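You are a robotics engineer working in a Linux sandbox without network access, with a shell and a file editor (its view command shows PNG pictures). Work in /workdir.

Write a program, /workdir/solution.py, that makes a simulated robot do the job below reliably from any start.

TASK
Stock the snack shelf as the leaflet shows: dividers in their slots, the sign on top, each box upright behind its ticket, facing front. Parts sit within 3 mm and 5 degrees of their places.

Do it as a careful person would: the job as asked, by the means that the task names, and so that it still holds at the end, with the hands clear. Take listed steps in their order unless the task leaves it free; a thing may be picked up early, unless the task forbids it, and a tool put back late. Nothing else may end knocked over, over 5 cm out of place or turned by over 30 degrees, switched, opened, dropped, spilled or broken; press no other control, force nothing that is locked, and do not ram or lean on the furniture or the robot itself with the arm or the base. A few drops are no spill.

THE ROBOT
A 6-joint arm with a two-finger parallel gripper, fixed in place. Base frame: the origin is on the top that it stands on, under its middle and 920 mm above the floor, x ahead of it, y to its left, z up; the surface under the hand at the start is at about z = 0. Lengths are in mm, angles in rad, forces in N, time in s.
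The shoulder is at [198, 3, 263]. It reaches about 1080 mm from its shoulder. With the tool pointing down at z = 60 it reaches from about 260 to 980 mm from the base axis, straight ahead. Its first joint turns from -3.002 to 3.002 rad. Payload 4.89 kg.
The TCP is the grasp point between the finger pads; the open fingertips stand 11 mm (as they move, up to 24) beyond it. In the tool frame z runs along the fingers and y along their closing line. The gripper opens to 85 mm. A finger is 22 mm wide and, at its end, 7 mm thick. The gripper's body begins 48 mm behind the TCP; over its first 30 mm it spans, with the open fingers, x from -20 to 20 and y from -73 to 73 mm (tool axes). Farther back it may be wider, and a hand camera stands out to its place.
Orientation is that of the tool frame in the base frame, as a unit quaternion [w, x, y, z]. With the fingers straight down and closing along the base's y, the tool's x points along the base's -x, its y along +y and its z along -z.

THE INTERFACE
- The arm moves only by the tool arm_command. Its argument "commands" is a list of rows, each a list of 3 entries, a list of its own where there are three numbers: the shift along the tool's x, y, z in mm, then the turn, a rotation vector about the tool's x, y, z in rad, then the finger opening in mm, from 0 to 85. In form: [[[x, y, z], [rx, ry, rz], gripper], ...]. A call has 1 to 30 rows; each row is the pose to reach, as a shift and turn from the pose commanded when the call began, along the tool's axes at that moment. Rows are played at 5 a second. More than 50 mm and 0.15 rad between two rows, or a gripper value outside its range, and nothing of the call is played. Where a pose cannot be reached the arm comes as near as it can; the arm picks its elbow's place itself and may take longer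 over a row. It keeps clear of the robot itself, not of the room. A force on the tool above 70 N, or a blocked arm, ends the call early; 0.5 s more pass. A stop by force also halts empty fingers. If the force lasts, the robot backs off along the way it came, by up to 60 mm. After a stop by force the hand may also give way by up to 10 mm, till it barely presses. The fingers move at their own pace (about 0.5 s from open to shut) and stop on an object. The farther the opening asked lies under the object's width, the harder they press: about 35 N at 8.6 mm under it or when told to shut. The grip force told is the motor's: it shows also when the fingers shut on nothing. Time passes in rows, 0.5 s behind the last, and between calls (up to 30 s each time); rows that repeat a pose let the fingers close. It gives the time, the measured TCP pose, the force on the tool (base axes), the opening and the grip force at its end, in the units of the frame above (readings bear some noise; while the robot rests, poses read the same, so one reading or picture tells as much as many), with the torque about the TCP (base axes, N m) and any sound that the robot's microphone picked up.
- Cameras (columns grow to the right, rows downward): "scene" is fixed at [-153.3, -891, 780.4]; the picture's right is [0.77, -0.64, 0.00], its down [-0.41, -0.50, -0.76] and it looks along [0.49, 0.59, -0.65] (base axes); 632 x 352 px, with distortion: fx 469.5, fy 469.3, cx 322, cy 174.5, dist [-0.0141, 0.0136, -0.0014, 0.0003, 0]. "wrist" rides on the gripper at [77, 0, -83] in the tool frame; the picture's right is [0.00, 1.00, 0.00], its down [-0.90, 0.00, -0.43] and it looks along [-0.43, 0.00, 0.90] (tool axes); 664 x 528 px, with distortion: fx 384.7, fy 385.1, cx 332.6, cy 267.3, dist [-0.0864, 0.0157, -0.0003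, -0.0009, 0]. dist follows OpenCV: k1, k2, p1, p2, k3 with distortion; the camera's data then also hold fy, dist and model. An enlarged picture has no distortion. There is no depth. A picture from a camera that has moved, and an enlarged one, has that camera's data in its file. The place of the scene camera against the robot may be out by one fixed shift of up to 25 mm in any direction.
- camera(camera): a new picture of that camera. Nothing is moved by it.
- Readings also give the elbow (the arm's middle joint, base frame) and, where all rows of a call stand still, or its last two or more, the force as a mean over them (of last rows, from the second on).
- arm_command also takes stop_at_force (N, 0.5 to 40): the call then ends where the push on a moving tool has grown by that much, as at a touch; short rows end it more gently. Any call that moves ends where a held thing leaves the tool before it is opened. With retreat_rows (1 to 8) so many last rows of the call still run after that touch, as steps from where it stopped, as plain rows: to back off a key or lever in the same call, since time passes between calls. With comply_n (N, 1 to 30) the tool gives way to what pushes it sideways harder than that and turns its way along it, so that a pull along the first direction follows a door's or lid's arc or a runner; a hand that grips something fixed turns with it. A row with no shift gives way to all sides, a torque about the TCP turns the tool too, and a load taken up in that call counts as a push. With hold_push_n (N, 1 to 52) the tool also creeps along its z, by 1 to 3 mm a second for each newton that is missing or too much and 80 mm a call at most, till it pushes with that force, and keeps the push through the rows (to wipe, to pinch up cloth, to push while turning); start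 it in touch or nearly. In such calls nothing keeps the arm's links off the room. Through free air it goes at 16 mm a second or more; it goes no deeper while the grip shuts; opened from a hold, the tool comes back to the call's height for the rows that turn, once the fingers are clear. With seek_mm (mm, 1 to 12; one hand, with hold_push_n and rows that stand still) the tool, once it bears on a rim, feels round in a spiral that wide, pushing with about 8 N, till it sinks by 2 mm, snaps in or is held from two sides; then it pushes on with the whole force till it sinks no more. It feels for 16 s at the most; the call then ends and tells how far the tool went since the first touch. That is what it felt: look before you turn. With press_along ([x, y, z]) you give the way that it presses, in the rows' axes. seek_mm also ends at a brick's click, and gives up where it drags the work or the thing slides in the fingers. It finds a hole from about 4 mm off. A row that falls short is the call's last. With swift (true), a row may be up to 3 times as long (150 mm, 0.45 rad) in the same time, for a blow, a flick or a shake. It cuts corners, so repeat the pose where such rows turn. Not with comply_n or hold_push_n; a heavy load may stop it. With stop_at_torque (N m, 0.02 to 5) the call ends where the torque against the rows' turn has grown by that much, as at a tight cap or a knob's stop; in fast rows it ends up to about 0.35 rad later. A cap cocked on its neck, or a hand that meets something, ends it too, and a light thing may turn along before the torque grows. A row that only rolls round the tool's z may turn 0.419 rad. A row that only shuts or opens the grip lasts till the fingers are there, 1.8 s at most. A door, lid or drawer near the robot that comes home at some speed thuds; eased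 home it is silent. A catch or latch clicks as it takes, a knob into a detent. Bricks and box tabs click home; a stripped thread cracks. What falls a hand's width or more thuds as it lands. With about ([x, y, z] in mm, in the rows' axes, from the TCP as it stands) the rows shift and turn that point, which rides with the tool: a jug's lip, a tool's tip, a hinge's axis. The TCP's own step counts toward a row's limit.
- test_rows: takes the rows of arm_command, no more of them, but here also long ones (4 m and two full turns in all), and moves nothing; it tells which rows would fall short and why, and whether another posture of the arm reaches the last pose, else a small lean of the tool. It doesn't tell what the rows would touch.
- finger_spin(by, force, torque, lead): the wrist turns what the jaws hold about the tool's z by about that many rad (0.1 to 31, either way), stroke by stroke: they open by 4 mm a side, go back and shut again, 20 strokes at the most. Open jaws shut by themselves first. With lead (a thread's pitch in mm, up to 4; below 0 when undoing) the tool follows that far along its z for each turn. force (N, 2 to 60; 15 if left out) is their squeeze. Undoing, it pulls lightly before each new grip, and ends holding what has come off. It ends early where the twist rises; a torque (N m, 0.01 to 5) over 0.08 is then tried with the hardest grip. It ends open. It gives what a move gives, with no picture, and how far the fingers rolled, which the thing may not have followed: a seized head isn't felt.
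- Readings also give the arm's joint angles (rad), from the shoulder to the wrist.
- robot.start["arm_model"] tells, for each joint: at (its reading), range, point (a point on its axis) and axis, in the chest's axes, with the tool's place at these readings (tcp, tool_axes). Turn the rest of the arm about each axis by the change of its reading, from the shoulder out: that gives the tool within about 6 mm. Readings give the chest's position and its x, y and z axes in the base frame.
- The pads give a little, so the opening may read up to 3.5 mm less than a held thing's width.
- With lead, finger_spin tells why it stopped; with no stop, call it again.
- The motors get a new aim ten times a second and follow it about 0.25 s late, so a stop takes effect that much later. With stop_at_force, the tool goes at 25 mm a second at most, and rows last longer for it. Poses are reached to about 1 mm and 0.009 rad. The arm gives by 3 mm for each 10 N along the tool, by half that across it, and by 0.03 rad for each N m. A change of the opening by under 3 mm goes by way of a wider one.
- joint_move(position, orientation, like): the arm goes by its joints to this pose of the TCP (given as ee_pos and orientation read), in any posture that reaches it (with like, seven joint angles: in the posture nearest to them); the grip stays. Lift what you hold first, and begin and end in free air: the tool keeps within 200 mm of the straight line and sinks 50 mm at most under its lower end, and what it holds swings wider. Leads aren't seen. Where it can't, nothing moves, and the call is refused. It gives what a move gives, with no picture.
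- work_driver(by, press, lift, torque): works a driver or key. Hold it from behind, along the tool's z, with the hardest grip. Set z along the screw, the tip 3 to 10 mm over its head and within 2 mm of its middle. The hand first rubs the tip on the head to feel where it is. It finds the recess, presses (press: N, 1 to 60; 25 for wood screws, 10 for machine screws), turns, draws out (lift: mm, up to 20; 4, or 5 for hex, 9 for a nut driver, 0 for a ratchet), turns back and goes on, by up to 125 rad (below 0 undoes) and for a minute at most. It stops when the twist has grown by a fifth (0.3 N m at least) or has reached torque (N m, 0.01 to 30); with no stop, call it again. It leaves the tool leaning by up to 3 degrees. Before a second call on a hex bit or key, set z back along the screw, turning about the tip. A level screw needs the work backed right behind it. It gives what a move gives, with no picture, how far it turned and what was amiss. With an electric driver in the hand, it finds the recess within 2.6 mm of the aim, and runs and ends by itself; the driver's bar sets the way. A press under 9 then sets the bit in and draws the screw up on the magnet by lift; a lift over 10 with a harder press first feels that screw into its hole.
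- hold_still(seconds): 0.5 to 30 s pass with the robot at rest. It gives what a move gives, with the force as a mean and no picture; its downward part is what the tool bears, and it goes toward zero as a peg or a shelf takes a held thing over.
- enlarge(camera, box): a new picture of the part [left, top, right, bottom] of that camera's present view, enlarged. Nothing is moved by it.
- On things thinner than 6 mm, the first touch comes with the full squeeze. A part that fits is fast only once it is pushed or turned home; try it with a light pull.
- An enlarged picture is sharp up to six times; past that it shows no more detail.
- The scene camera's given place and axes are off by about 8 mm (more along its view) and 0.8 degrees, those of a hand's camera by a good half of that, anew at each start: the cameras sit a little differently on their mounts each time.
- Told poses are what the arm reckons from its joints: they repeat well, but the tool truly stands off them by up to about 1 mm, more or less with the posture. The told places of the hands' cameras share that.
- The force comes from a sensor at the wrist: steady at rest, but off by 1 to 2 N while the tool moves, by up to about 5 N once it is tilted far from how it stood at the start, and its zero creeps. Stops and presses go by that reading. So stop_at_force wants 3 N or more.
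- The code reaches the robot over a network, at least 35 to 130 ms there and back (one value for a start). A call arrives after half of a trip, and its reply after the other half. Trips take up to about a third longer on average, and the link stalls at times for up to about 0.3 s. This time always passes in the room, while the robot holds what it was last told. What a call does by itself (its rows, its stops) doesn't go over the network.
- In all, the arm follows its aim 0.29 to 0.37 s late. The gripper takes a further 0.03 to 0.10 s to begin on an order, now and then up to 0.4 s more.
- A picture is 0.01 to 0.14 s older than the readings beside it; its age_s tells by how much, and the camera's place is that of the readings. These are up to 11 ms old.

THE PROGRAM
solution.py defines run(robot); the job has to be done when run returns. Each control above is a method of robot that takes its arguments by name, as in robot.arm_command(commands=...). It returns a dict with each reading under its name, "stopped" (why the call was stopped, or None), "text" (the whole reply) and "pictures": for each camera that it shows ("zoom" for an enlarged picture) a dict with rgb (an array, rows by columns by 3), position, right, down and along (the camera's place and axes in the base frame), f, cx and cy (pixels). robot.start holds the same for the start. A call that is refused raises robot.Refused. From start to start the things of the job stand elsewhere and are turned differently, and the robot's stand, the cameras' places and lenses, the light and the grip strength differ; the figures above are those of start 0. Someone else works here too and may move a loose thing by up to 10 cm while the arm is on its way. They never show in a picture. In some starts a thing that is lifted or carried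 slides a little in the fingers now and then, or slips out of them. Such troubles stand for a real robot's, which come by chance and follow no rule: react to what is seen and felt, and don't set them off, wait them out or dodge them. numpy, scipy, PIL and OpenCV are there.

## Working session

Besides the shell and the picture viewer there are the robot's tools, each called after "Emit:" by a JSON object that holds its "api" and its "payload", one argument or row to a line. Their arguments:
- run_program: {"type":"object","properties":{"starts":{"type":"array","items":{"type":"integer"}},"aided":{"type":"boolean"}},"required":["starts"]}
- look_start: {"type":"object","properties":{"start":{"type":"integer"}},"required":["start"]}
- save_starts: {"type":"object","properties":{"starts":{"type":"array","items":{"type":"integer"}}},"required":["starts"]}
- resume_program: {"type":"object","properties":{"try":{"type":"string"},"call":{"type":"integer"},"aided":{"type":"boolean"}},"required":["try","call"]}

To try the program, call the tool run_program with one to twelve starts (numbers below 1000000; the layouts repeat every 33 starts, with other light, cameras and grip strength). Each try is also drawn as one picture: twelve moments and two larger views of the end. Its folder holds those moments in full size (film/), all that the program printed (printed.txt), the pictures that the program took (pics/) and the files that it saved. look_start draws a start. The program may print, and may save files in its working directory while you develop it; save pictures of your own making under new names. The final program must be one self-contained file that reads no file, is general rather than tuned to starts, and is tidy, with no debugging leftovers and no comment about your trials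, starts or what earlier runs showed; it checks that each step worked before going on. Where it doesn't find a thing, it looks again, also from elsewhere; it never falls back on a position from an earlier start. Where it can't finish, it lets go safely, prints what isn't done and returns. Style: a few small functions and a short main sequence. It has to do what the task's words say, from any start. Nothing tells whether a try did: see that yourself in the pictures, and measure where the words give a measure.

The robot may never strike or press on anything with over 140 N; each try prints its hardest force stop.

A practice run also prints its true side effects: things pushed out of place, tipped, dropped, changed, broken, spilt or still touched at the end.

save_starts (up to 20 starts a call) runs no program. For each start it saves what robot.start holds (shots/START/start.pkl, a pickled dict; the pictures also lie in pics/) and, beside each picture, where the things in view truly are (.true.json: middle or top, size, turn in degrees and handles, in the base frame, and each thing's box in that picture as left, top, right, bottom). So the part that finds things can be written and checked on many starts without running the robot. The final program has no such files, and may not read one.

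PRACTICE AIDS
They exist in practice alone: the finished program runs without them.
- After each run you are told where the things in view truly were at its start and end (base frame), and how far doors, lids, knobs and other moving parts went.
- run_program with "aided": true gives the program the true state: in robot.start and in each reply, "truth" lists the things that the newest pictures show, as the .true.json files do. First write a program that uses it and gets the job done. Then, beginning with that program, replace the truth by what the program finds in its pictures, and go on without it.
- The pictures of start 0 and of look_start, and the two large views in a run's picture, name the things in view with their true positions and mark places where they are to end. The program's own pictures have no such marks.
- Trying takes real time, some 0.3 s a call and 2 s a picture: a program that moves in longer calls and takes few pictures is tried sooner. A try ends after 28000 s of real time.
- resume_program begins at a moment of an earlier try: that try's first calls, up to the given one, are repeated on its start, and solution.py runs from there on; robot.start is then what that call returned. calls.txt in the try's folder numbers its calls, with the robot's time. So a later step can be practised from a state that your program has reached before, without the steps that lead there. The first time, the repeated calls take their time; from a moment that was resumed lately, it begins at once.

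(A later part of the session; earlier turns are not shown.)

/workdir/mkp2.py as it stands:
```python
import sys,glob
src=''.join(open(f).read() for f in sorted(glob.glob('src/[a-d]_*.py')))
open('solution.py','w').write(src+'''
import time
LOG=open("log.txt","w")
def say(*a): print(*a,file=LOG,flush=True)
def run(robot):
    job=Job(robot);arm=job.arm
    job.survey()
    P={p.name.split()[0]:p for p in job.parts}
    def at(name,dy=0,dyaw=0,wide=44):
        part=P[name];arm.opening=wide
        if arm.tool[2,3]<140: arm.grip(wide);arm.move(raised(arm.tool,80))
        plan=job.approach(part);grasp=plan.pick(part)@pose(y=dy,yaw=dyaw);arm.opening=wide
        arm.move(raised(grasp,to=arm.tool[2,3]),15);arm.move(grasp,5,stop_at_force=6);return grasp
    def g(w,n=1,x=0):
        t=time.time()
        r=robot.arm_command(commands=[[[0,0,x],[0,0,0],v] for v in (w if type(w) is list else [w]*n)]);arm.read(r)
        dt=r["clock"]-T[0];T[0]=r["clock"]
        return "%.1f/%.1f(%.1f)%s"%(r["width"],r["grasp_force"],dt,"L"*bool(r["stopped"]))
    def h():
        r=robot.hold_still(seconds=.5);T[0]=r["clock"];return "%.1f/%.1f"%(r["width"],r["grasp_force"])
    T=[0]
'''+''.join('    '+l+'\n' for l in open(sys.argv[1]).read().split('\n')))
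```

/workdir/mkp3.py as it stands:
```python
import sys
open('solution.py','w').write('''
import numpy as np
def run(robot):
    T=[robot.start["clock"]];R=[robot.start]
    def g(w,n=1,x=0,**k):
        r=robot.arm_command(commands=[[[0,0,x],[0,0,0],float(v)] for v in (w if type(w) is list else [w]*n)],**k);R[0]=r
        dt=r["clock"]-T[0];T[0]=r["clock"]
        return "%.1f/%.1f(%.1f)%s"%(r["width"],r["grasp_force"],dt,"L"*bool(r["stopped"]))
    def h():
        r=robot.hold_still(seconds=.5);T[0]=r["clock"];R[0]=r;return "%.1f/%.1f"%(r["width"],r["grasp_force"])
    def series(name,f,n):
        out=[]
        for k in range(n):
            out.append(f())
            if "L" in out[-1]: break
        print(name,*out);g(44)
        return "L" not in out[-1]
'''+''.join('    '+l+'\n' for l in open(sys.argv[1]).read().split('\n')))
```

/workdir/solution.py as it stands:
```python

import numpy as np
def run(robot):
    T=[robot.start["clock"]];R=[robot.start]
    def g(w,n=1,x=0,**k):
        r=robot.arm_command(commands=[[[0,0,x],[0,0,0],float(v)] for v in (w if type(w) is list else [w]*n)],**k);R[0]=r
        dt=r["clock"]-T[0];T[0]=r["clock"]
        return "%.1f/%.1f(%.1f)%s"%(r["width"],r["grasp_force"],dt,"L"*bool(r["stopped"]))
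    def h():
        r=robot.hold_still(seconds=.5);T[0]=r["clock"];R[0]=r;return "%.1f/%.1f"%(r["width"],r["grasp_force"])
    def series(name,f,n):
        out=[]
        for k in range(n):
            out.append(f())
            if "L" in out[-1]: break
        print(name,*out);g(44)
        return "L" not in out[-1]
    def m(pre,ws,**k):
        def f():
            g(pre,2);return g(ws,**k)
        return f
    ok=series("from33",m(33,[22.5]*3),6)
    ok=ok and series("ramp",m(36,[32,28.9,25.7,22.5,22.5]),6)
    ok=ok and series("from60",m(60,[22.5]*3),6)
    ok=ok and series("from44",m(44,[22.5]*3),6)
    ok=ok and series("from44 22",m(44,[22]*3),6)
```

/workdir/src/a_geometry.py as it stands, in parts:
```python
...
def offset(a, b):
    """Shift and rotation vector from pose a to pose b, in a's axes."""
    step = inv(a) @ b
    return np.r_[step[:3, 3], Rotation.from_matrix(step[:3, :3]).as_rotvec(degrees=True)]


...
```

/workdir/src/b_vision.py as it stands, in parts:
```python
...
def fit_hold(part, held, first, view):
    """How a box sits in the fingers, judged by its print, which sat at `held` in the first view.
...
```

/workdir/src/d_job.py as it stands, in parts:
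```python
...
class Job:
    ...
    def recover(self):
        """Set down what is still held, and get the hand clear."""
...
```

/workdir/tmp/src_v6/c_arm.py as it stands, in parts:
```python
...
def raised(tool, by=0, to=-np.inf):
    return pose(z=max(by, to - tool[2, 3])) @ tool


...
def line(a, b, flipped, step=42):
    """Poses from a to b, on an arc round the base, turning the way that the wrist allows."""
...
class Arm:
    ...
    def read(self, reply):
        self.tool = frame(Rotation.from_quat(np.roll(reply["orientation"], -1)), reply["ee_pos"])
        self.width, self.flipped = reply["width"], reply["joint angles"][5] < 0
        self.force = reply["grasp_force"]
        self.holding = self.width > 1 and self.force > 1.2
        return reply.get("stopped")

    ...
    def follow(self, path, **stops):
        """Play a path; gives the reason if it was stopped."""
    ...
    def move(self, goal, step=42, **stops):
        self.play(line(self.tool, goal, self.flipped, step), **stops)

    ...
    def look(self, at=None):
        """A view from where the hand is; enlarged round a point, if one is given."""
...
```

```bash
cd /workdir && for s in 20 48 58 51 31 56 32 53; do echo -n "$s: "; grep -E "^== |SQUEEZE" runs/047_start$s/log.txt | awk '/^==/{n=substr($2,1,3) (($3=="divider")?$4:"")} /SQUEEZE/{printf "%s %s/%s  ", n,$3,$4}'; echo; done; grep -n -A28 "^== gummies" runs/047_start20/log.txt | grep -E "arm_c|SQUE" | cut -c1-150
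```

```text
20: bac1 3.9/36.9  bac2 3.9/37.1  bac3 3.9/36.8  bac4 3.9/36.3  fro1 3.9/37.2  fro2 3.9/36.7  fro3 3.9/36.6  fro4 3.9/36.8  sig 3.9/37.0  pre 28.3/12.7  waf 27.3/0.0  waf 28.3/0.0  coc 28.3/12.8  oat 28.3/11.2  che 29.6/19.5  waf 28.1/0.6  waf 28.1/0.4  gum 23.9/6.7  gum 20.8/0.8  gum 22.1/0.8  min 28.3/13.0  tof 28.3/10.8  fig 23.7/6.7  alm 28.3/10.9  gum 22.1/1.2  gum 22.4/0.9  
48: bac1 34.5/39.0  bac2 3.9/36.0  bac3 3.9/35.3  bac4 3.9/35.9  fro1 3.9/35.5  fro2 3.9/36.8  fro3 3.9/36.4  fro4 3.9/36.1  sig 3.9/36.1  pre 28.5/12.3  waf 26.4/0.1  waf 28.5/0.0  coc 28.5/14.1  oat 28.5/12.6  che 29.7/18.9  waf 27.9/0.6  waf 27.9/0.0  gum 20.7/1.4  min 28.5/12.9  tof 28.5/13.7  fig 23.7/7.0  alm 28.5/12.6  
58: bac1 3.9/19.4  bac2 3.9/19.1  bac3 3.9/19.2  bac4 3.9/19.8  fro1 3.9/19.2  fro2 3.9/19.4  fro3 3.9/18.5  fro4 3.9/19.3  sig 3.9/19.8  pre 28.3/9.6  waf 29.7/2.8  coc 28.3/9.1  oat 28.3/9.5  che 29.7/12.0  gum 21.2/2.2  gum 21.6/1.5  gum 21.6/1.4  gum 21.6/1.1  gum 22.1/1.2  min 28.3/8.9  tof 28.3/9.5  fig 21.2/0.8  fig 22.3/0.6  alm 28.3/7.5  gum 22.3/1.0  gum 22.1/0.5  fig 22.3/0.5  fig 22.8/1.0  
51: bac1 4.0/38.6  bac2 4.0/38.6  bac3 4.0/38.9  bac4 4.0/38.5  fro1 4.0/39.7  fro2 4.0/39.4  fro3 4.0/38.7  fro4 4.0/38.7  sig 4.0/39.3  pre 28.4/10.0  waf 29.6/4.3  coc 28.4/9.0  oat 28.4/8.7  che 29.6/16.4  gum 24.0/6.8  min 28.4/9.3  tof 28.4/8.5  fig 24.0/7.2  alm 28.4/9.8  
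31: bac1 3.9/18.4  bac2 3.9/18.1  bac3 3.9/18.2  bac4 3.9/18.0  fro1 3.9/17.9  fro2 3.9/18.5  fro3 3.9/18.3  fro4 3.9/18.1  sig 3.9/18.2  pre 28.8/7.5  waf 29.7/2.1  coc 28.8/8.1  oat 28.3/8.7  che 29.7/11.9  gum 24.4/6.7  min 28.8/7.5  tof 28.3/8.5  fig 24.4/7.0  alm 28.8/7.1  
56: bac1 4.0/21.6  bac2 4.0/21.8  bac3 4.0/22.0  bac4 4.0/22.0  fro1 4.0/21.3  fro2 4.0/22.5  fro3 4.0/22.1  fro4 4.0/22.4  sig 4.0/21.7  pre 28.4/9.0  waf 29.6/3.6  coc 28.4/10.2  oat 28.4/9.0  che 29.6/12.2  gum 24.4/6.5  min 28.4/8.9  tof 28.4/8.9  fig 24.4/6.6  alm 28.4/8.9  
32: bac1 4.0/32.0  bac2 4.0/31.8  bac3 4.0/32.3  bac4 4.0/32.4  fro1 4.0/32.0  fro2 4.0/32.4  fro3 4.0/32.0  fro4 4.0/31.6  sig 4.0/32.0  pre 28.8/7.4  waf 29.5/4.4  coc 28.8/7.1  oat 28.4/9.3  che 29.5/11.7  gum 24.5/6.0  min 28.8/8.4  tof 28.8/7.8  fig 24.5/6.4  alm 28.8/7.9  
53: bac1 4.0/31.9  bac2 4.0/31.8  bac3 4.0/31.8  bac4 4.0/32.0  fro1 4.0/31.5  fro2 4.0/31.7  fro3 4.0/31.6  fro4 4.0/31.8  sig 4.0/32.3  pre 28.3/10.9  waf 29.6/5.1  coc 28.3/11.7  oat 28.3/11.1  che 29.6/16.3  gum 23.9/7.0  min 28.3/10.2  tof 28.3/10.9  fig 23.9/6.5  alm 28.3/10.1  
629-   #361 arm_c n=25 t=606 [373.6, 280.0, 314.5] F [0.7, 1.3, -1.4] w 43.9 0.0  
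630-   #362 arm_c n=5 t=607 [368.1, 258.3, 339.5] F [0.7, 1.6, -1.1] w 43.9 0.0  
651-   #383 arm_c n=15 t=630 [307.4, 412.9, 146.5] F [1.3, 1.7, -2.3] w 60.1 0.1  
656-   #385 arm_c n=2 t=632 [307.5, 413.0, 146.6] F [1.5, 1.9, -1.9] w 36.9 0.0  
709-   #412 arm_c n=3 t=681 [546.4, 55.7, 145.9] F [0.1, -0.3, -0.9] w 60.1 0.2  
714-   #414 arm_c n=2 t=683 [546.5, 55.8, 145.8] F [0.0, 0.1, -0.7] w 43.9 0.0  
716-   #415 arm_c n=21 t=688 [544.6, 56.3, 47.5] F [0.6, -0.1, -0.4] w 43.7 0.1  
718-   #416 arm_c n=3 t=690 [544.6, 56.2, 47.6] F [0.7, 0.2, 0.0] w 22.1 0.8  
720-   SQUEEZE 22.0 22.1 0.8
721-   #417 arm_c n=3 t=691 [544.6, 56.2, 47.6] F [0.4, 0.2, -0.4] w 43.9 0.0  
724-   #418 arm_c n=6 t=693 [544.8, 56.2, 107.4] F [-0.1, -0.4, -0.2] w 43.9 0.0  
728-   #421 arm_c n=21 t=699 [357.2, 292.0, 144.6] F [0.6, 0.0, -0.4] w 60.1 0.1  
733-   #423 arm_c n=2 t=701 [358.6, 292.5, 144.6] F [0.0, 0.0, -0.4] w 39.3 0.0  
735-   #424 arm_c n=18 t=705 [358.6, 292.2, 61.5] F [0.3, -0.3, -0.7] w 39.3 0.1  
903-   #501 arm_c n=25 t=829 [348.8, -271.1, 217.1] F [0.3, -0.6, -0.3] w 60.1 0.0  
904-   #502 arm_c n=14 t=833 [545.8, 55.5, 147.3] F [0.5, -0.8, -0.5] w 59.5 0.0  
909-   #504 arm_c n=2 t=834 [544.3, 54.6, 147.4] F [0.6, -0.4, -0.7] w 43.7 0.1  
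911-   #505 arm_c n=21 t=839 [544.3, 54.6, 47.9] F [0.1, -0.4, -0.4] w 43.7 0.1  
913-   #506 arm_c n=3 t=841 [544.3, 54.6, 48.1] F [0.6, -0.1, 0.2] w 22.1 1.2  
915-   SQUEEZE 22.0 22.1 1.2
916-   #507 arm_c n=3 t=842 [544.4, 54.6, 48.0] F [0.8, -0.4, -0.5] w 43.9 0.1  
919-   #508 arm_c n=7 t=845 [544.5, 54.4, 108.2] F [0.6, -0.3, -0.8] w 43.9 0.1  
923-   #511 arm_c n=3 t=848 [544.7, 54.2, 145.9] F [0.6, -0.6, -0.5] w 60.1 0.1  
928-   #513 arm_c n=2 t=850 [543.0, 52.6, 145.6] F [1.0, -0.5, -0.6] w 43.9 0.2  
930-   #514 arm_c n=21 t=855 [542.6, 52.6, 48.2] F [0.1, -0.4, 0.0] w 43.9 0.1  
932-   #515 arm_c n=3 t=856 [542.5, 52.6, 47.2] F [0.6, -1.0, 0.4] w 22.4 0.9  
934-   SQUEEZE 22.0 22.4 0.9
935-   #516 arm_c n=3 t=858 [542.6, 52.6, 47.1] F [0.7, -1.1, -0.1] w 43.9 0.0  
938-   #517 arm_c n=6 t=860 [541.9, 52.6, 107.7] F [0.3, -0.6, -0.8] w 44.5 0.1  
```

```bash
cd /workdir && grep -n "^== gummies" runs/047_start20/log.txt | head -2; sed -n 656,700p runs/047_start20/log.txt | grep -vE "err |test:" | cut -c1-190; echo; grep -A60 -m1 "^== gummies" runs/047_start48/log.txt | grep -E "arm_c|SQUE|TROU" | cut -c1-190 | head -12
```

```text
628:== gummies (308.4 427.1 64.2 | -98.1) real 1144 cpu 68
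707:== gummies (546.4 56.1 60.1 | 135.2) real 1283 cpu 87
   #385 arm_c n=2 t=632 [307.5, 413.0, 146.6] F [1.5, 1.9, -1.9] w 36.9 0.0  
   #386 arm_c n=21 t=637 [307.0, 413.8, 48.7] F [1.5, 1.6, -2.1] w 36.9 0.1  
   #387 arm_c n=3 t=639 [307.1, 413.7, 48.9] F [1.0, 1.1, -1.0] w 23.9 6.7  
   SQUEEZE 22.0 23.9 6.7
   #388 view 75
      held truth - belief [ 0.9  0.1 -0.2] -98.0 0
   #389 arm_c n=5 t=641 [306.8, 413.2, 73.9] F [1.1, 1.5, -3.5] w 23.9 6.7  
   #391 arm_c n=25 t=647 [534.0, 66.1, 110.7] F [-0.7, -0.4, 1.5] w 23.9 6.8  
   #392 arm_c n=2 t=648 [535.6, 67.4, 76.8] F [-0.4, -0.3, 0.8] w 23.9 6.4  
   #393 view 76
      held truth - belief [ 0.3 -0.1 -0.2] 135.0 0
      TRUTH gummy box [310.0, 428.0, 34.0] -98.0 -> [546.0, 57.0, 62.0] 135.0 0
     fit check_hold [ 0.1  0.2 -0.5] marks 76
   #394 arm_c n=6 t=650 [535.2, 66.3, 94.2] F [-0.8, 0.2, 1.0] w 23.9 6.6  
   #395 arm_c n=15 t=654 [535.9, 66.2, 44.8] F [-0.5, -0.2, 1.8] w 23.9 6.5 stopped in row 15: the force on the tool changed by as much as was asked; the commanded pose now lies on the row's
   #396 view 77
      held truth - belief [ 1.  -1.2 -0.5] 135.0 0
      TRUTH gummy box [546.0, 57.0, 62.0] 135.0 -> [547.0, 55.0, 30.0] 135.0 0
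     fit check_hold [-0.3  0.  -0.6] marks 80
   lower miss [-1.  -0.2  0.3  0.1  0.1  0.2] True
   #397 arm_c n=3 t=656 [535.9, 66.2, 44.8] F [-0.7, -0.7, 2.0] w 40.3 0.1  
   #398 arm_c n=6 t=658 [535.5, 66.3, 100.2] F [-0.8, -0.3, 1.3] w 40.3 0.1  
  plan flip True cost 8.0 span 30 lean 7 tilt 0 tip [  0.   0. -36.] final True at (545.4 56.6 60.0 | 135.0)
   #401 arm_c n=8 t=663 [546.0, 56.7, 146.1] F [-0.6, -0.4, -0.9] w 60.3 0.0  
   #402 view 78
     fit sightings [-1.  -0.4  0.2] 0.89 [-1.1 -0.4  0.2] 0.89
     fit top [-0. -0. -0.] support 0.93
   #403 arm_c n=2 t=664 [545.5, 56.3, 146.4] F [0.3, 0.0, -0.3] w 44.5 0.0  
   #404 arm_c n=21 t=669 [547.2, 55.6, 47.3] F [0.1, -1.1, -0.5] w 44.5 0.1  
   #405 arm_c n=3 t=671 [547.1, 55.5, 46.4] F [-0.5, -0.5, 0.3] w 22.4 0.0 stopped in row 3: the held thing left the tool; the commanded pose is now the measured one 
   #406 arm_c n=3 t=673 [547.1, 55.5, 46.4] F [-0.6, -0.3, -0.8] w 36.4 0.0  
   #407 arm_c n=3 t=674 [547.1, 55.5, 46.6] F [-0.5, -0.7, 0.3] w 20.8 0.8  

   #369 arm_c n=25 t=655 [322.8, 381.7, 147.2] F [0.5, -0.6, -0.3] w 60.0 0.0  
   #370 arm_c n=4 t=656 [315.2, 379.4, 146.3] F [0.2, -0.1, 0.1] w 60.0 0.0  
   #372 arm_c n=2 t=659 [315.2, 379.3, 146.3] F [1.6, -0.3, -0.7] w 34.8 0.1  
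   #373 arm_c n=18 t=663 [315.0, 379.2, 65.9] F [-0.1, -0.7, 0.0] w 34.8 0.1  
   #374 arm_c n=3 t=665 [315.0, 379.1, 65.7] F [0.1, 0.5, 1.3] w 23.1 3.6 stopped in row 3: the held thing left the tool; the commanded pose is now the measured one 
   #375 arm_c n=3 t=667 [315.0, 379.1, 65.7] F [0.5, -0.1, 0.3] w 35.7 0.0  
   #376 arm_c n=3 t=669 [314.7, 379.0, 64.7] F [0.2, 0.1, 0.5] w 20.7 1.4 stopped in row 3: the held thing left the tool; the commanded pose is now the measured one 
   SQUEEZE 20.6 20.7 1.4
   #378 arm_c n=5 t=671 [314.5, 378.8, 89.7] F [0.0, -0.3, -1.3] w 20.7 0.3  
   #380 arm_c n=25 t=677 [309.7, 185.0, 202.0] F [-0.8, -0.9, -0.7] w 20.7 1.3  
   #381 arm_c n=7 t=679 [294.2, 145.5, 176.0] F [-0.5, -1.2, -0.8] w 20.7 1.1  
!! TROUBLE gummies it left the fingers
```

```bash
cd /workdir && cat > tmp/p1.txt <<'EOF'
W=lambda:R[0]["width"]
def c(s,w,n):
    g(s,n);a=W();r=g(w,n);return "%.1f>%s"%(a,r.split("/")[0]+"("+r.split("(")[1][:3].replace("1.",""))
for n in (1,3):
    print("rows",n,*["%.2f:%s"%(w,c(44,w,n)) for w in np.arange(29,24.9,-.2)])
print("start",*["%.2f:%s"%(s,c(s,27,1)) for s in np.arange(44,40.9,-.2)])
print("same",*[c(44,27,1) for s in range(8)])
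EOF
python3 mkp3.py tmp/p1.txt
```

```text
(no output)
```

Emit:
{"api": "resume_program", "payload": {
  "try": "051_start58",
  "call": 48
}}

```text
start 58: the program ran to its end; ended at 263 s after 132 calls; force stops 0; side effects: none; picture: runs/055_start58/film.png
truly, at the start (base frame, mm): stepped snack shelf middle [322.0, -167.0, 56.0], turned -89.0 degrees; gummy box middle [299.0, 257.0, 34.0], turned -148.0 degrees; shelf divider middle [302.0, 206.0, 30.0], turned -96.0 degrees; mint box middle [368.0, 147.0, 39.0], turned -95.0 degrees; shelf divider middle [299.0, 176.0, 30.0], turned -96.0 degrees; toffee box middle [440.0, 140.0, 37.0], turned -94.0 degrees; shelf divider middle [282.0, -542.0, 30.0], turned -92.0 degrees; fig roll box middle [356.0, -494.0, 41.0], turned -95.0 degrees; shelf divider middle [283.0, -512.0, 30.0], turned -92.0 degrees; almond box middle [351.0, -608.0, 38.0], turned -91.0 degrees; pretzel box middle [466.0, 234.0, 54.0], turned -104.0 degrees; shelf divider middle [296.0, 146.0, 30.0], turned -96.0 degrees; wafer box middle [380.0, 261.0, 52.0], turned -99.0 degrees; shelf divider middle [292.0, 116.0, 30.0], turned -96.0 degrees; cocoa box middle [423.0, -611.0, 56.0], turned -90.0 degrees; shelf divider middle [284.0, -482.0, 30.0], turned -92.0 degrees
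truly, at the end (base frame, mm): stepped snack shelf middle [322.0, -167.0, 56.0], turned -89.0 degrees; gummy box middle [299.0, 257.0, 34.0], turned -148.0 degrees; shelf divider middle [302.0, 206.0, 30.0], turned -96.0 degrees; mint box middle [368.0, 147.0, 39.0], turned -95.0 degrees; shelf divider middle [299.0, 176.0, 30.0], turned -96.0 degrees; toffee box middle [440.0, 140.0, 37.0], turned -94.0 degrees; shelf divider middle [282.0, -542.0, 30.0], turned -92.0 degrees; fig roll box middle [356.0, -494.0, 41.0], turned -95.0 degrees; shelf divider middle [283.0, -512.0, 30.0], turned -92.0 degrees; almond box middle [351.0, -608.0, 38.0], turned -91.0 degrees; pretzel box middle [466.0, 234.0, 54.0], turned -104.0 degrees; shelf divider middle [296.0, 146.0, 30.0], turned -96.0 degrees; wafer box middle [380.0, 261.0, 52.0], turned -99.0 degrees; shelf divider middle [292.0, 116.0, 30.0], turned -96.0 degrees; cocoa box middle [423.0, -611.0, 56.0], turned -90.0 degrees; shelf divider middle [284.0, -482.0, 30.0], turned -92.0 degrees
rows 1 29.00:44.4>29.7(2 28.80:44.4>28.3(1 28.60:44.4>28.3(2 28.40:44.4>28.3(2 28.20:44.4>28.3(1 28.00:44.4>28.3(2 27.80:44.4>27.6(2 27.60:44.4>27.6(2 27.40:44.4>27.6(2 27.20:44.4>27.6(2 27.00:44.4>27.6(1 26.80:44.4>26.5(2 26.60:44.4>26.5(2 26.40:44.4>26.5(2 26.20:44.4>26.5(2 26.00:44.4>26.5(1 25.80:44.4>25.5(4 25.60:44.4>25.5(2 25.40:44.4>25.5(1 25.20:44.4>25.5(2 25.00:44.4>25.5(2
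rows 3 29.00:44.4>29.7(5 28.80:44.4>28.3(6 28.60:44.4>28.3(6 28.40:44.4>28.3(5 28.20:44.4>28.3(6 28.00:44.4>28.3(6 27.80:44.4>27.6(6 27.60:44.4>27.6(6 27.40:44.4>27.6(6 27.20:44.4>27.1(6 27.00:44.4>27.1(6 26.80:44.4>26.5(5 26.60:44.4>26.5(6 26.40:44.4>26.5(6 26.20:44.4>26.5(5 26.00:44.4>26.5(6 25.80:44.4>25.3(6 25.60:44.4>25.3(5 25.40:44.4>25.3(6 25.20:44.4>25.3(6 25.00:44.4>25.3(5
start 44.00:44.4>27.1(2 43.80:44.4>27.1(1 43.60:43.2>27.1(2 43.40:43.2>27.1(2 43.20:43.2>27.1(1 43.00:43.2>27.1(2 42.80:43.7>27.1(2 42.60:42.3>27.1(2 42.40:42.3>27.1(2 42.20:42.3>27.1(2 42.00:42.3>27.1(2 41.80:42.3>27.1(2 41.60:41.6>27.1(1 41.40:41.6>27.1(2 41.20:41.6>27.1(2 41.00:41.2>27.1(1
same 44.4>27.1(2 44.4>27.1(2 44.4>27.1(2 44.4>27.1(2 44.4>27.1(2 44.4>27.1(2 44.4>27.1(2 44.4>27.1(2
```

```bash
cd /workdir && cat > tmp/p1.txt <<'EOF'
W=lambda:R[0]["width"]
def lift(d):
    r=robot.arm_command(commands=[[[0,0,d*k/4],[0,0,0],44.] for k in (1,2,3,4,4)]);T[0]=r["clock"]
def m(a0):
    def f():
        g(44,3);lift(-60);a=a0
        for k in range(4):
            g(a,3);r=W();g(44,3)
            if r-a<=-.15: break
            a=r+.25
        lift(60)
        return "%d:%.2f,%.1f>"%(k,a,r)+g(a,3).replace("(1.","(")[:-1]+"L"*bool(R[0]["stopped"])
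    return f
ok=series("27.7",m(27.7),12)
ok=ok and series("26.8",m(26.8),10)
ok=ok and series("26",m(26),8)
EOF
python3 mkp3.py tmp/p1.txt
```

```text
(no output)
```

Emit:
{"api": "resume_program", "payload": {
  "try": "051_start58",
  "call": 50
}}

```text
start 58: the program ran to its end; ended at 211 s after 71 calls; force stops 0; side effects: none; picture: runs/056_start58/film.png
truly, at the start (base frame, mm): stepped snack shelf middle [322.0, -167.0, 56.0], turned -89.0 degrees; gummy box middle [299.0, 257.0, 34.0], turned -148.0 degrees; shelf divider middle [302.0, 206.0, 30.0], turned -96.0 degrees; mint box middle [368.0, 147.0, 39.0], turned -95.0 degrees; shelf divider middle [299.0, 176.0, 30.0], turned -96.0 degrees; toffee box middle [440.0, 140.0, 37.0], turned -94.0 degrees; shelf divider middle [282.0, -542.0, 30.0], turned -92.0 degrees; fig roll box middle [356.0, -494.0, 41.0], turned -95.0 degrees; shelf divider middle [283.0, -512.0, 30.0], turned -92.0 degrees; almond box middle [351.0, -608.0, 38.0], turned -91.0 degrees; pretzel box middle [466.0, 234.0, 54.0], turned -104.0 degrees; shelf divider middle [296.0, 146.0, 30.0], turned -96.0 degrees; wafer box middle [380.0, 261.0, 52.0], turned -99.0 degrees; shelf divider middle [292.0, 116.0, 30.0], turned -96.0 degrees; cocoa box middle [423.0, -611.0, 56.0], turned -90.0 degrees; shelf divider middle [284.0, -482.0, 30.0], turned -92.0 degrees
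truly, at the end (base frame, mm): stepped snack shelf middle [322.0, -167.0, 56.0], turned -89.0 degrees; gummy box middle [299.0, 256.0, 34.0], turned -148.0 degrees; shelf divider middle [302.0, 206.0, 30.0], turned -96.0 degrees; mint box middle [368.0, 147.0, 39.0], turned -95.0 degrees; shelf divider middle [299.0, 176.0, 30.0], turned -96.0 degrees; toffee box middle [440.0, 140.0, 37.0], turned -94.0 degrees; shelf divider middle [282.0, -542.0, 30.0], turned -92.0 degrees; fig roll box middle [356.0, -494.0, 41.0], turned -95.0 degrees; shelf divider middle [283.0, -512.0, 30.0], turned -92.0 degrees; almond box middle [351.0, -608.0, 38.0], turned -91.0 degrees; pretzel box middle [466.0, 234.0, 54.0], turned -104.0 degrees; shelf divider middle [296.0, 146.0, 30.0], turned -96.0 degrees; wafer box middle [380.0, 261.0, 52.0], turned -99.0 degrees; shelf divider middle [292.0, 116.0, 30.0], turned -96.0 degrees; cocoa box middle [423.0, -611.0, 56.0], turned -90.0 degrees; shelf divider middle [284.0, -482.0, 30.0], turned -92.0 degrees
27.7 1:27.85,27.6>28.1/0.9(6 1:28.35,28.1>28.3/1.3(6 1:27.85,27.6>27.6/1.7(8 0:27.70,27.1>27.1/2.2(6 1:28.35,28.1>28.8/0.7(6 1:27.85,27.6>28.1/0.7(6 1:28.35,28.1>28.3/1.1(7 1:27.85,27.6>28.1/1.6(6 1:28.35,28.1>28.3/0.0(8)L
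```

Emit:
{"api": "resume_program", "payload": {
  "try": "051_start48",
  "call": 47
}}

```text
start 48: the program ran to its end; ended at 486 s after 243 calls; force stops 0; side effects: none; picture: runs/057_start48/film.png
truly, at the start (base frame, mm): stepped snack shelf middle [350.0, -30.0, 56.0], turned -92.0 degrees; gummy box middle [316.0, 382.0, 34.0], turned 77.0 degrees; shelf divider middle [313.0, 322.0, 30.0], turned -87.0 degrees; mint box middle [387.0, 275.0, 39.0], turned -86.0 degrees; shelf divider middle [314.0, 292.0, 30.0], turned -87.0 degrees; toffee box middle [459.0, 279.0, 37.0], turned -85.0 degrees; shelf divider middle [271.0, -406.0, 30.0], turned -91.0 degrees; fig roll box middle [344.0, -356.0, 41.0], turned -94.0 degrees; shelf divider middle [271.0, -376.0, 30.0], turned -91.0 degrees; almond box middle [342.0, -470.0, 38.0], turned -90.0 degrees; pretzel box middle [453.0, 393.0, 54.0], turned -88.0 degrees; shelf divider middle [316.0, 262.0, 30.0], turned -87.0 degrees; wafer box middle [381.0, 389.0, 52.0], turned -90.0 degrees; shelf divider middle [317.0, 232.0, 30.0], turned -87.0 degrees; cocoa box middle [414.0, -471.0, 56.0], turned -89.0 degrees; shelf divider middle [272.0, -346.0, 30.0], turned -91.0 degrees
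truly, at the end (base frame, mm): stepped snack shelf middle [350.0, -30.0, 56.0], turned -92.0 degrees; gummy box middle [317.0, 386.0, 34.0], turned 77.0 degrees; shelf divider middle [313.0, 322.0, 30.0], turned -87.0 degrees; mint box middle [387.0, 275.0, 39.0], turned -86.0 degrees; shelf divider middle [314.0, 292.0, 30.0], turned -87.0 degrees; toffee box middle [459.0, 279.0, 37.0], turned -85.0 degrees; shelf divider middle [271.0, -406.0, 30.0], turned -91.0 degrees; fig roll box middle [344.0, -356.0, 41.0], turned -94.0 degrees; shelf divider middle [271.0, -376.0, 30.0], turned -91.0 degrees; almond box middle [342.0, -470.0, 38.0], turned -90.0 degrees; pretzel box middle [453.0, 393.0, 54.0], turned -88.0 degrees; shelf divider middle [316.0, 262.0, 30.0], turned -87.0 degrees; wafer box middle [381.0, 389.0, 52.0], turned -90.0 degrees; shelf divider middle [317.0, 232.0, 30.0], turned -87.0 degrees; cocoa box middle [414.0, -471.0, 56.0], turned -89.0 degrees; shelf divider middle [272.0, -346.0, 30.0], turned -91.0 degrees
27.7 1:28.15,27.9>27.3/1.9(5 1:28.15,27.9>28.5/1.0(6 1:28.15,27.9>26.7/1.9(8 1:28.15,27.9>27.9/0.6(6 1:28.15,27.9>28.5/1.3(8 0:27.70,27.3>27.9/1.0(5 1:27.85,27.6>27.9/1.1(5 1:28.15,27.9>28.5/1.1(6 0:27.70,27.3>27.6/1.7(6 1:27.85,27.6>27.9/1.2(6 1:28.15,27.9>28.5/1.0(6 2:29.35,29.1>29.7/0.2(6
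26.8 0:26.80,26.4>27.3/2.2(6 1:26.95,26.7>26.7/1.8(8 0:26.80,26.4>27.3/2.1(6 2:28.15,27.9>28.5/0.9(6 1:27.55,27.3>27.6/1.3(6 1:26.95,26.7>27.3/1.8(6 1:27.55,27.3>27.6/1.5(6 0:26.80,26.4>27.3/2.4(6 2:28.15,27.9>28.5/0.9(6 1:27.55,27.3>27.6/1.4(6
26 0:26.00,25.5>26.4/3.1(6 1:26.65,26.4>27.3/2.4(6 2:26.95,26.7>27.6/2.2(6 1:26.65,26.4>26.7/2.1(6 2:26.95,26.7>27.3/1.7(6 1:26.65,26.4>26.7/2.0(6 2:26.95,26.7>27.6/1.6(8 1:26.65,26.4>26.7/1.9(5
```

```bash
cd /workdir && ls runs/054_start58 runs/054_start58/film; cat runs/054_start58/calls.txt | tail -5; python3 -c "
from PIL import Image;import glob
for f in sorted(glob.glob('runs/054_start58/film/*'))[:2]: print(f,Image.open(f).size)"
```

```text
runs/054_start58:
calls.txt
film
film.png
printed.txt
solution.py

runs/054_start58/film:
00_94s.png
01_94s.png
02_94s.png
03_99s.png
04_99s.png
05_99s.png
06_99s.png
07_99s.png
08_99s.png
09_99s.png
10_99s.png
11_99s.png
49 93.6 s arm_command
50 94.6 s arm_command
51 96.0 s arm_command
52 98.1 s arm_command
53 99.3 s arm_command
runs/054_start58/film/00_94s.png (640, 400)
runs/054_start58/film/01_94s.png (640, 400)
```

View /workdir/runs/054_start58/film.png

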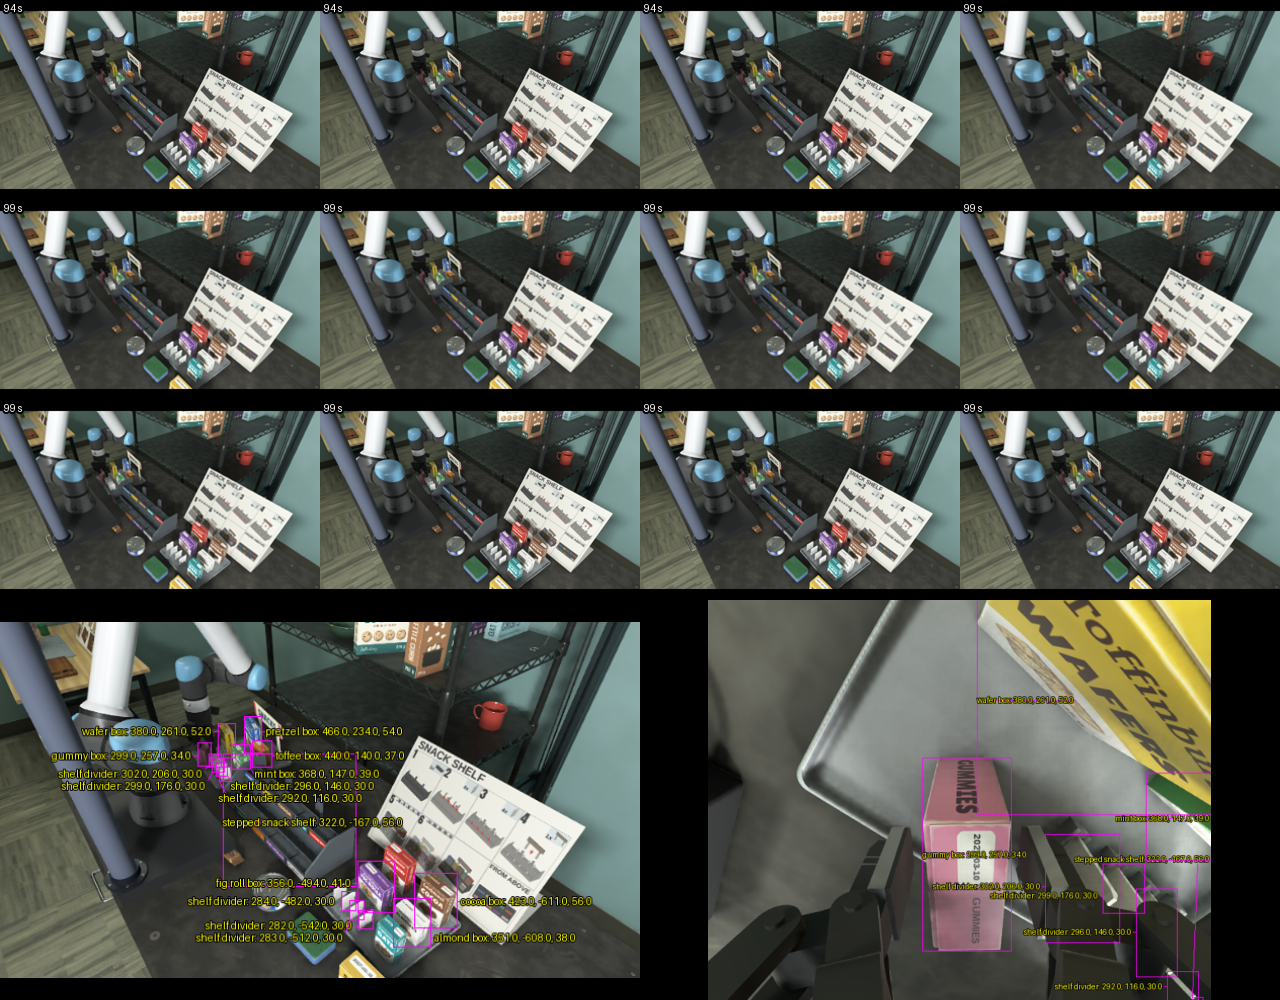

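```bash
cd /workdir && cat > tmp/p1.txt <<'EOF'
def m(pre,a):
    def f():
        g(44,1)
        if pre<44: g(pre,1)
        s=R[0]["width"]
        return "%.1f>"%s+g(a,2).replace("(1.","(").replace(")","")
    return f
ok=series("31.3 28",m(31.3,28),16)
ok=ok and series("33 28",m(33,28),12)
ok=ok and series("30.6 27",m(30.6,27),12)
ok=ok and series("30.6 26",m(30.6,26),12)
EOF
python3 mkp3.py tmp/p1.txt
```

```text
(no output)
```

Emit:
{"api": "resume_program", "payload": {
  "try": "051_start58",
  "call": 50
}}

```text
start 58: the program ran to its end; ended at 114 s after 16 calls; force stops 0; side effects: none; picture: runs/058_start58/film.png
truly, at the start (base frame, mm): stepped snack shelf middle [322.0, -167.0, 56.0], turned -89.0 degrees; gummy box middle [299.0, 257.0, 34.0], turned -148.0 degrees; shelf divider middle [302.0, 206.0, 30.0], turned -96.0 degrees; mint box middle [368.0, 147.0, 39.0], turned -95.0 degrees; shelf divider middle [299.0, 176.0, 30.0], turned -96.0 degrees; toffee box middle [440.0, 140.0, 37.0], turned -94.0 degrees; shelf divider middle [282.0, -542.0, 30.0], turned -92.0 degrees; fig roll box middle [356.0, -494.0, 41.0], turned -95.0 degrees; shelf divider middle [283.0, -512.0, 30.0], turned -92.0 degrees; almond box middle [351.0, -608.0, 38.0], turned -91.0 degrees; pretzel box middle [466.0, 234.0, 54.0], turned -104.0 degrees; shelf divider middle [296.0, 146.0, 30.0], turned -96.0 degrees; wafer box middle [380.0, 261.0, 52.0], turned -99.0 degrees; shelf divider middle [292.0, 116.0, 30.0], turned -96.0 degrees; cocoa box middle [423.0, -611.0, 56.0], turned -90.0 degrees; shelf divider middle [284.0, -482.0, 30.0], turned -92.0 degrees
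truly, at the end (base frame, mm): stepped snack shelf middle [322.0, -167.0, 56.0], turned -89.0 degrees; gummy box middle [299.0, 257.0, 34.0], turned -148.0 degrees; shelf divider middle [302.0, 206.0, 30.0], turned -96.0 degrees; mint box middle [368.0, 147.0, 39.0], turned -95.0 degrees; shelf divider middle [299.0, 176.0, 30.0], turned -96.0 degrees; toffee box middle [440.0, 140.0, 37.0], turned -94.0 degrees; shelf divider middle [282.0, -542.0, 30.0], turned -92.0 degrees; fig roll box middle [356.0, -494.0, 41.0], turned -95.0 degrees; shelf divider middle [283.0, -512.0, 30.0], turned -92.0 degrees; almond box middle [351.0, -608.0, 38.0], turned -91.0 degrees; pretzel box middle [466.0, 234.0, 54.0], turned -104.0 degrees; shelf divider middle [296.0, 146.0, 30.0], turned -96.0 degrees; wafer box middle [380.0, 261.0, 52.0], turned -99.0 degrees; shelf divider middle [292.0, 116.0, 30.0], turned -96.0 degrees; cocoa box middle [423.0, -611.0, 56.0], turned -90.0 degrees; shelf divider middle [284.0, -482.0, 30.0], turned -92.0 degrees
31.3 28 31.5>27.6/1.2(2 31.5>27.6/2.1(2 31.3>27.6/1.4(1 31.5>27.6/1.7(2 31.3>28.3/0.1(7L
```

Emit:
{"api": "resume_program", "payload": {
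  "try": "051_start48",
  "call": 47
}}

```text
start 48: the program ran to its end; ended at 98 s after 10 calls; force stops 0; side effects: none; picture: runs/059_start48/film.png
truly, at the start (base frame, mm): stepped snack shelf middle [350.0, -30.0, 56.0], turned -92.0 degrees; gummy box middle [316.0, 382.0, 34.0], turned 77.0 degrees; shelf divider middle [313.0, 322.0, 30.0], turned -87.0 degrees; mint box middle [387.0, 275.0, 39.0], turned -86.0 degrees; shelf divider middle [314.0, 292.0, 30.0], turned -87.0 degrees; toffee box middle [459.0, 279.0, 37.0], turned -85.0 degrees; shelf divider middle [271.0, -406.0, 30.0], turned -91.0 degrees; fig roll box middle [344.0, -356.0, 41.0], turned -94.0 degrees; shelf divider middle [271.0, -376.0, 30.0], turned -91.0 degrees; almond box middle [342.0, -470.0, 38.0], turned -90.0 degrees; pretzel box middle [453.0, 393.0, 54.0], turned -88.0 degrees; shelf divider middle [316.0, 262.0, 30.0], turned -87.0 degrees; wafer box middle [381.0, 389.0, 52.0], turned -90.0 degrees; shelf divider middle [317.0, 232.0, 30.0], turned -87.0 degrees; cocoa box middle [414.0, -471.0, 56.0], turned -89.0 degrees; shelf divider middle [272.0, -346.0, 30.0], turned -91.0 degrees
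truly, at the end (base frame, mm): stepped snack shelf middle [350.0, -30.0, 56.0], turned -92.0 degrees; gummy box middle [316.0, 383.0, 34.0], turned 77.0 degrees; shelf divider middle [313.0, 322.0, 30.0], turned -87.0 degrees; mint box middle [387.0, 275.0, 39.0], turned -86.0 degrees; shelf divider middle [314.0, 292.0, 30.0], turned -87.0 degrees; toffee box middle [459.0, 279.0, 37.0], turned -85.0 degrees; shelf divider middle [271.0, -406.0, 30.0], turned -91.0 degrees; fig roll box middle [344.0, -356.0, 41.0], turned -94.0 degrees; shelf divider middle [271.0, -376.0, 30.0], turned -91.0 degrees; almond box middle [342.0, -470.0, 38.0], turned -90.0 degrees; pretzel box middle [453.0, 393.0, 54.0], turned -88.0 degrees; shelf divider middle [316.0, 262.0, 30.0], turned -87.0 degrees; wafer box middle [381.0, 389.0, 52.0], turned -90.0 degrees; shelf divider middle [317.0, 232.0, 30.0], turned -87.0 degrees; cocoa box middle [414.0, -471.0, 56.0], turned -89.0 degrees; shelf divider middle [272.0, -346.0, 30.0], turned -91.0 degrees
31.3 28 31.2>26.7/2.2(2 31.5>27.9/1.7(2 30.9>28.5/0.0(6L
```

```bash
cd /workdir && cat > tmp/p1.txt <<'EOF'
def fz():
    r=robot.hold_still(seconds=1);T[0]=r["clock"];return np.array(r["contact_force"])
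def reach(name):
    for k in range(3):
        try: return at(name)
        except Trouble as t: say("trouble",t);job.recover()
def rep(name,pre,a,n):
    out=[]
    for k in range(n):
        g(pre);r=g(a,2);out.append(r.replace("(1.","(").replace(")",""))
    say(name,pre,a,*out);g(44)
def weigh(name,grasp,w):
    part=P[name];g(44);arm.opening=44;arm.move(grasp,5);f0=fz()
    r=g(w,2);arm.opening=w;held=inv(grasp)@part.at;first=arm.look()
    arm.follow(line(arm.tool,raised(arm.tool,8),arm.flipped,4));f1=fz();up=arm.tool
    ok=(f1-f0)[2]<-.7
    if ok:
        for k in range(2): arm.follow([raised(up,42),raised(up,84),raised(up,42),up])
    hd,m=fit_hold(part,held,first,arm.look());say(name,w,r,"weight",(f1-f0).round(2),"slid",offset(held,hd).round(1)[[0,2,4]],m,h())
    arm.move(grasp,5);g(44);arm.opening=44
    return ok and abs(offset(held,hd)[2])<2
for name in ("gummies","fig"):
    grasp=reach(name);g(31,2);rep(name,44,28.75,14);rep(name,32.2,28.75,14)
    for w in (28.75,28.75,29,29.2,29.4):
        if not weigh(name,grasp,w): break
EOF
python3 mkp2.py tmp/p1.txt && python3 -c "import ast;ast.parse(open('solution.py').read())"
```

```text
(no output)
```

Emit:
{"api": "run_program", "payload": {
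  "starts": [48,58]
}}

```text
start 48: the program ran to its end; ended at 283 s after 195 calls; force stops 0; side effects: none; picture: runs/060_start48/film.png
truly, at the start (base frame, mm): stepped snack shelf middle [350.0, -30.0, 56.0], turned -92.0 degrees; gummy box middle [316.0, 382.0, 34.0], turned 77.0 degrees; shelf divider middle [313.0, 322.0, 30.0], turned -87.0 degrees; mint box middle [387.0, 275.0, 39.0], turned -86.0 degrees; shelf divider middle [314.0, 292.0, 30.0], turned -87.0 degrees; toffee box middle [459.0, 279.0, 37.0], turned -85.0 degrees; shelf divider middle [271.0, -406.0, 30.0], turned -91.0 degrees; fig roll box middle [344.0, -356.0, 41.0], turned -94.0 degrees; shelf divider middle [271.0, -376.0, 30.0], turned -91.0 degrees; almond box middle [342.0, -470.0, 38.0], turned -90.0 degrees; pretzel box middle [453.0, 393.0, 54.0], turned -88.0 degrees; shelf divider middle [316.0, 262.0, 30.0], turned -87.0 degrees; wafer box middle [381.0, 389.0, 52.0], turned -90.0 degrees; shelf divider middle [317.0, 232.0, 30.0], turned -87.0 degrees; cocoa box middle [414.0, -471.0, 56.0], turned -89.0 degrees; shelf divider middle [272.0, -346.0, 30.0], turned -91.0 degrees
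truly, at the end (base frame, mm): stepped snack shelf middle [350.0, -30.0, 56.0], turned -92.0 degrees; gummy box middle [316.0, 383.0, 34.0], turned 76.0 degrees; shelf divider middle [313.0, 322.0, 30.0], turned -87.0 degrees; mint box middle [387.0, 275.0, 39.0], turned -86.0 degrees; shelf divider middle [314.0, 292.0, 30.0], turned -87.0 degrees; toffee box middle [459.0, 279.0, 37.0], turned -85.0 degrees; shelf divider middle [271.0, -406.0, 30.0], turned -91.0 degrees; fig roll box middle [345.0, -355.0, 41.0], turned -94.0 degrees; shelf divider middle [271.0, -376.0, 30.0], turned -91.0 degrees; almond box middle [342.0, -470.0, 38.0], turned -90.0 degrees; pretzel box middle [453.0, 393.0, 54.0], turned -88.0 degrees; shelf divider middle [316.0, 262.0, 30.0], turned -87.0 degrees; wafer box middle [381.0, 388.0, 52.0], turned -87.0 degrees; shelf divider middle [317.0, 232.0, 30.0], turned -87.0 degrees; cocoa box middle [414.0, -471.0, 56.0], turned -89.0 degrees; shelf divider middle [272.0, -346.0, 30.0], turned -91.0 degrees

start 58: the program ran to its end; ended at 306 s after 201 calls; force stops 0; side effects: none; picture: runs/060_start58/film.png
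truly, at the start (base frame, mm): stepped snack shelf middle [322.0, -167.0, 56.0], turned -89.0 degrees; gummy box middle [299.0, 257.0, 34.0], turned -148.0 degrees; shelf divider middle [302.0, 206.0, 30.0], turned -96.0 degrees; mint box middle [368.0, 147.0, 39.0], turned -95.0 degrees; shelf divider middle [299.0, 176.0, 30.0], turned -96.0 degrees; toffee box middle [440.0, 140.0, 37.0], turned -94.0 degrees; shelf divider middle [282.0, -542.0, 30.0], turned -92.0 degrees; fig roll box middle [356.0, -494.0, 41.0], turned -95.0 degrees; shelf divider middle [283.0, -512.0, 30.0], turned -92.0 degrees; almond box middle [351.0, -608.0, 38.0], turned -91.0 degrees; pretzel box middle [466.0, 234.0, 54.0], turned -104.0 degrees; shelf divider middle [296.0, 146.0, 30.0], turned -96.0 degrees; wafer box middle [380.0, 261.0, 52.0], turned -99.0 degrees; shelf divider middle [292.0, 116.0, 30.0], turned -96.0 degrees; cocoa box middle [423.0, -611.0, 56.0], turned -90.0 degrees; shelf divider middle [284.0, -482.0, 30.0], turned -92.0 degrees
truly, at the end (base frame, mm): stepped snack shelf middle [322.0, -167.0, 56.0], turned -89.0 degrees; gummy box middle [299.0, 257.0, 34.0], turned -148.0 degrees; shelf divider middle [302.0, 206.0, 30.0], turned -96.0 degrees; mint box middle [368.0, 147.0, 39.0], turned -95.0 degrees; shelf divider middle [299.0, 176.0, 30.0], turned -96.0 degrees; shelf divider middle [282.0, -542.0, 30.0], turned -92.0 degrees; fig roll box middle [356.0, -494.0, 41.0], turned -95.0 degrees; shelf divider middle [283.0, -512.0, 30.0], turned -92.0 degrees; almond box middle [351.0, -608.0, 38.0], turned -91.0 degrees; shelf divider middle [296.0, 146.0, 30.0], turned -96.0 degrees; wafer box middle [380.0, 261.0, 52.0], turned -99.0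 degrees; shelf divider middle [292.0, 116.0, 30.0], turned -96.0 degrees; cocoa box middle [423.0, -611.0, 56.0], turned -90.0 degrees; shelf divider middle [284.0, -482.0, 30.0], turned -92.0 degrees; oat box middle [279.0, -616.0, 50.0], turned -90.0 degrees; shelf divider middle [286.0, -452.0, 30.0], turned -92.0 degrees
```

```bash
cd /workdir; for d in runs/060_start*; do echo $d; cat $d/log.txt | cut -c1-320; done
```

```text
runs/060_start48
gummies 44 28.75 29.1/0.7(4 29.7/1.2(3 28.8/1.2(4 29.1/0.9(4 29.1/1.1(4 28.8/1.0(4 29.1/1.3(4 29.1/1.5(4 29.1/0.3(3 28.8/0.8(5 29.1/1.2(4 29.1/0.8(4 29.1/0.8(4 28.8/1.1(4
gummies 32.2 28.75 29.1/0.8(2 29.7/1.3(2 29.7/0.9(2 28.8/1.4(2 29.1/0.8(2 29.7/1.0(2 28.8/0.5(1 29.1/1.0(2 29.1/1.1(2 29.7/0.5(2 28.8/1.3(2 29.1/1.1(2 29.7/0.7(2 29.7/1.2(2
gummies 28.75 28.8/1.4(1.4) weight [ 0.7  0.9 -0.5] slid [ 0.  -0.  -0.1] 98 28.8/0.5
fig 44 28.75 29.1/0.1(3 29.1/0.9(3 28.5/0.8(4 28.8/0.7(4 28.8/0.1(5 29.1/0.7(4 29.7/1.3(4 28.8/1.1(4 29.1/0.7(4 29.1/0.9(4 29.7/0.6(4 28.8/1.2(4 29.1/0.9(4 27.3/0.8(6
fig 32.2 28.75 29.1/0.4(2 28.8/0.7(2 28.8/0.7(2 28.8/0.8(2 29.1/1.0(2 29.1/1.0(2 28.8/0.9(2 28.8/0.4(2 29.1/1.2(2 29.1/0.6(9 29.7/0.7(2 28.8/0.7(2 28.8/0.2(2 29.1/0.7(2
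fig 28.75 29.1/0.5(1.4) weight [-0.2  0.3 -0.6] slid [-0.2 -8.1  0. ] 130 29.7/0.9
runs/060_start58
gummies 44 28.75 29.2/0.8(3 29.7/1.2(4 28.8/0.2(4 29.7/1.4(4 28.8/1.2(4 29.7/1.1(4 28.8/0.8(4 29.7/1.1(4 28.8/1.4(3 29.7/0.6(4 28.8/0.7(4 29.2/0.8(3 28.8/0.6(4 29.2/0.6(4
gummies 32.2 28.75 27.6/1.4(2 28.8/1.0(2 29.7/1.2(8 29.2/0.9(6L 29.7/0.0(7L 29.2/1.1(2 29.7/0.2(5L 28.8/1.2(2 28.8/0.7(9 27.6/2.0(2 28.8/1.2(2 29.2/0.9(9 29.7/0.7(9 29.2/0.5(2
gummies 28.75 29.7/1.2(1.4) weight [-0.3  0.2 -0.6] slid [-0.  0.  0.] 216 29.7/1.4
fig 44 28.75 28.8/0.9(4 27.6/1.1(5 28.8/0.9(4 27.6/1.6(6 28.8/0.9(4 29.2/0.2(4 27.6/1.7(5 28.8/1.2(4 29.2/1.1(4 28.8/0.8(4 29.2/0.9(4 27.6/1.2(6 28.8/1.0(4 29.2/1.1(4
fig 32.2 28.75 28.8/0.7(2 29.2/0.5(2 28.8/0.8(9 29.2/0.5(8 27.6/1.4(2 28.8/0.9(2 29.2/0.0(8L 29.2/0.2(2 29.2/0.1(2 29.2/0.0(2 29.2/0.1(2 29.2/0.0(2 29.2/0.0(1 29.2/0.0(2
fig 28.75 29.2/0.0(1.4) weight [ 0.6 -0.6 -0.2] slid [-0.  -7.1  0.1] 168 29.2/0.0
```

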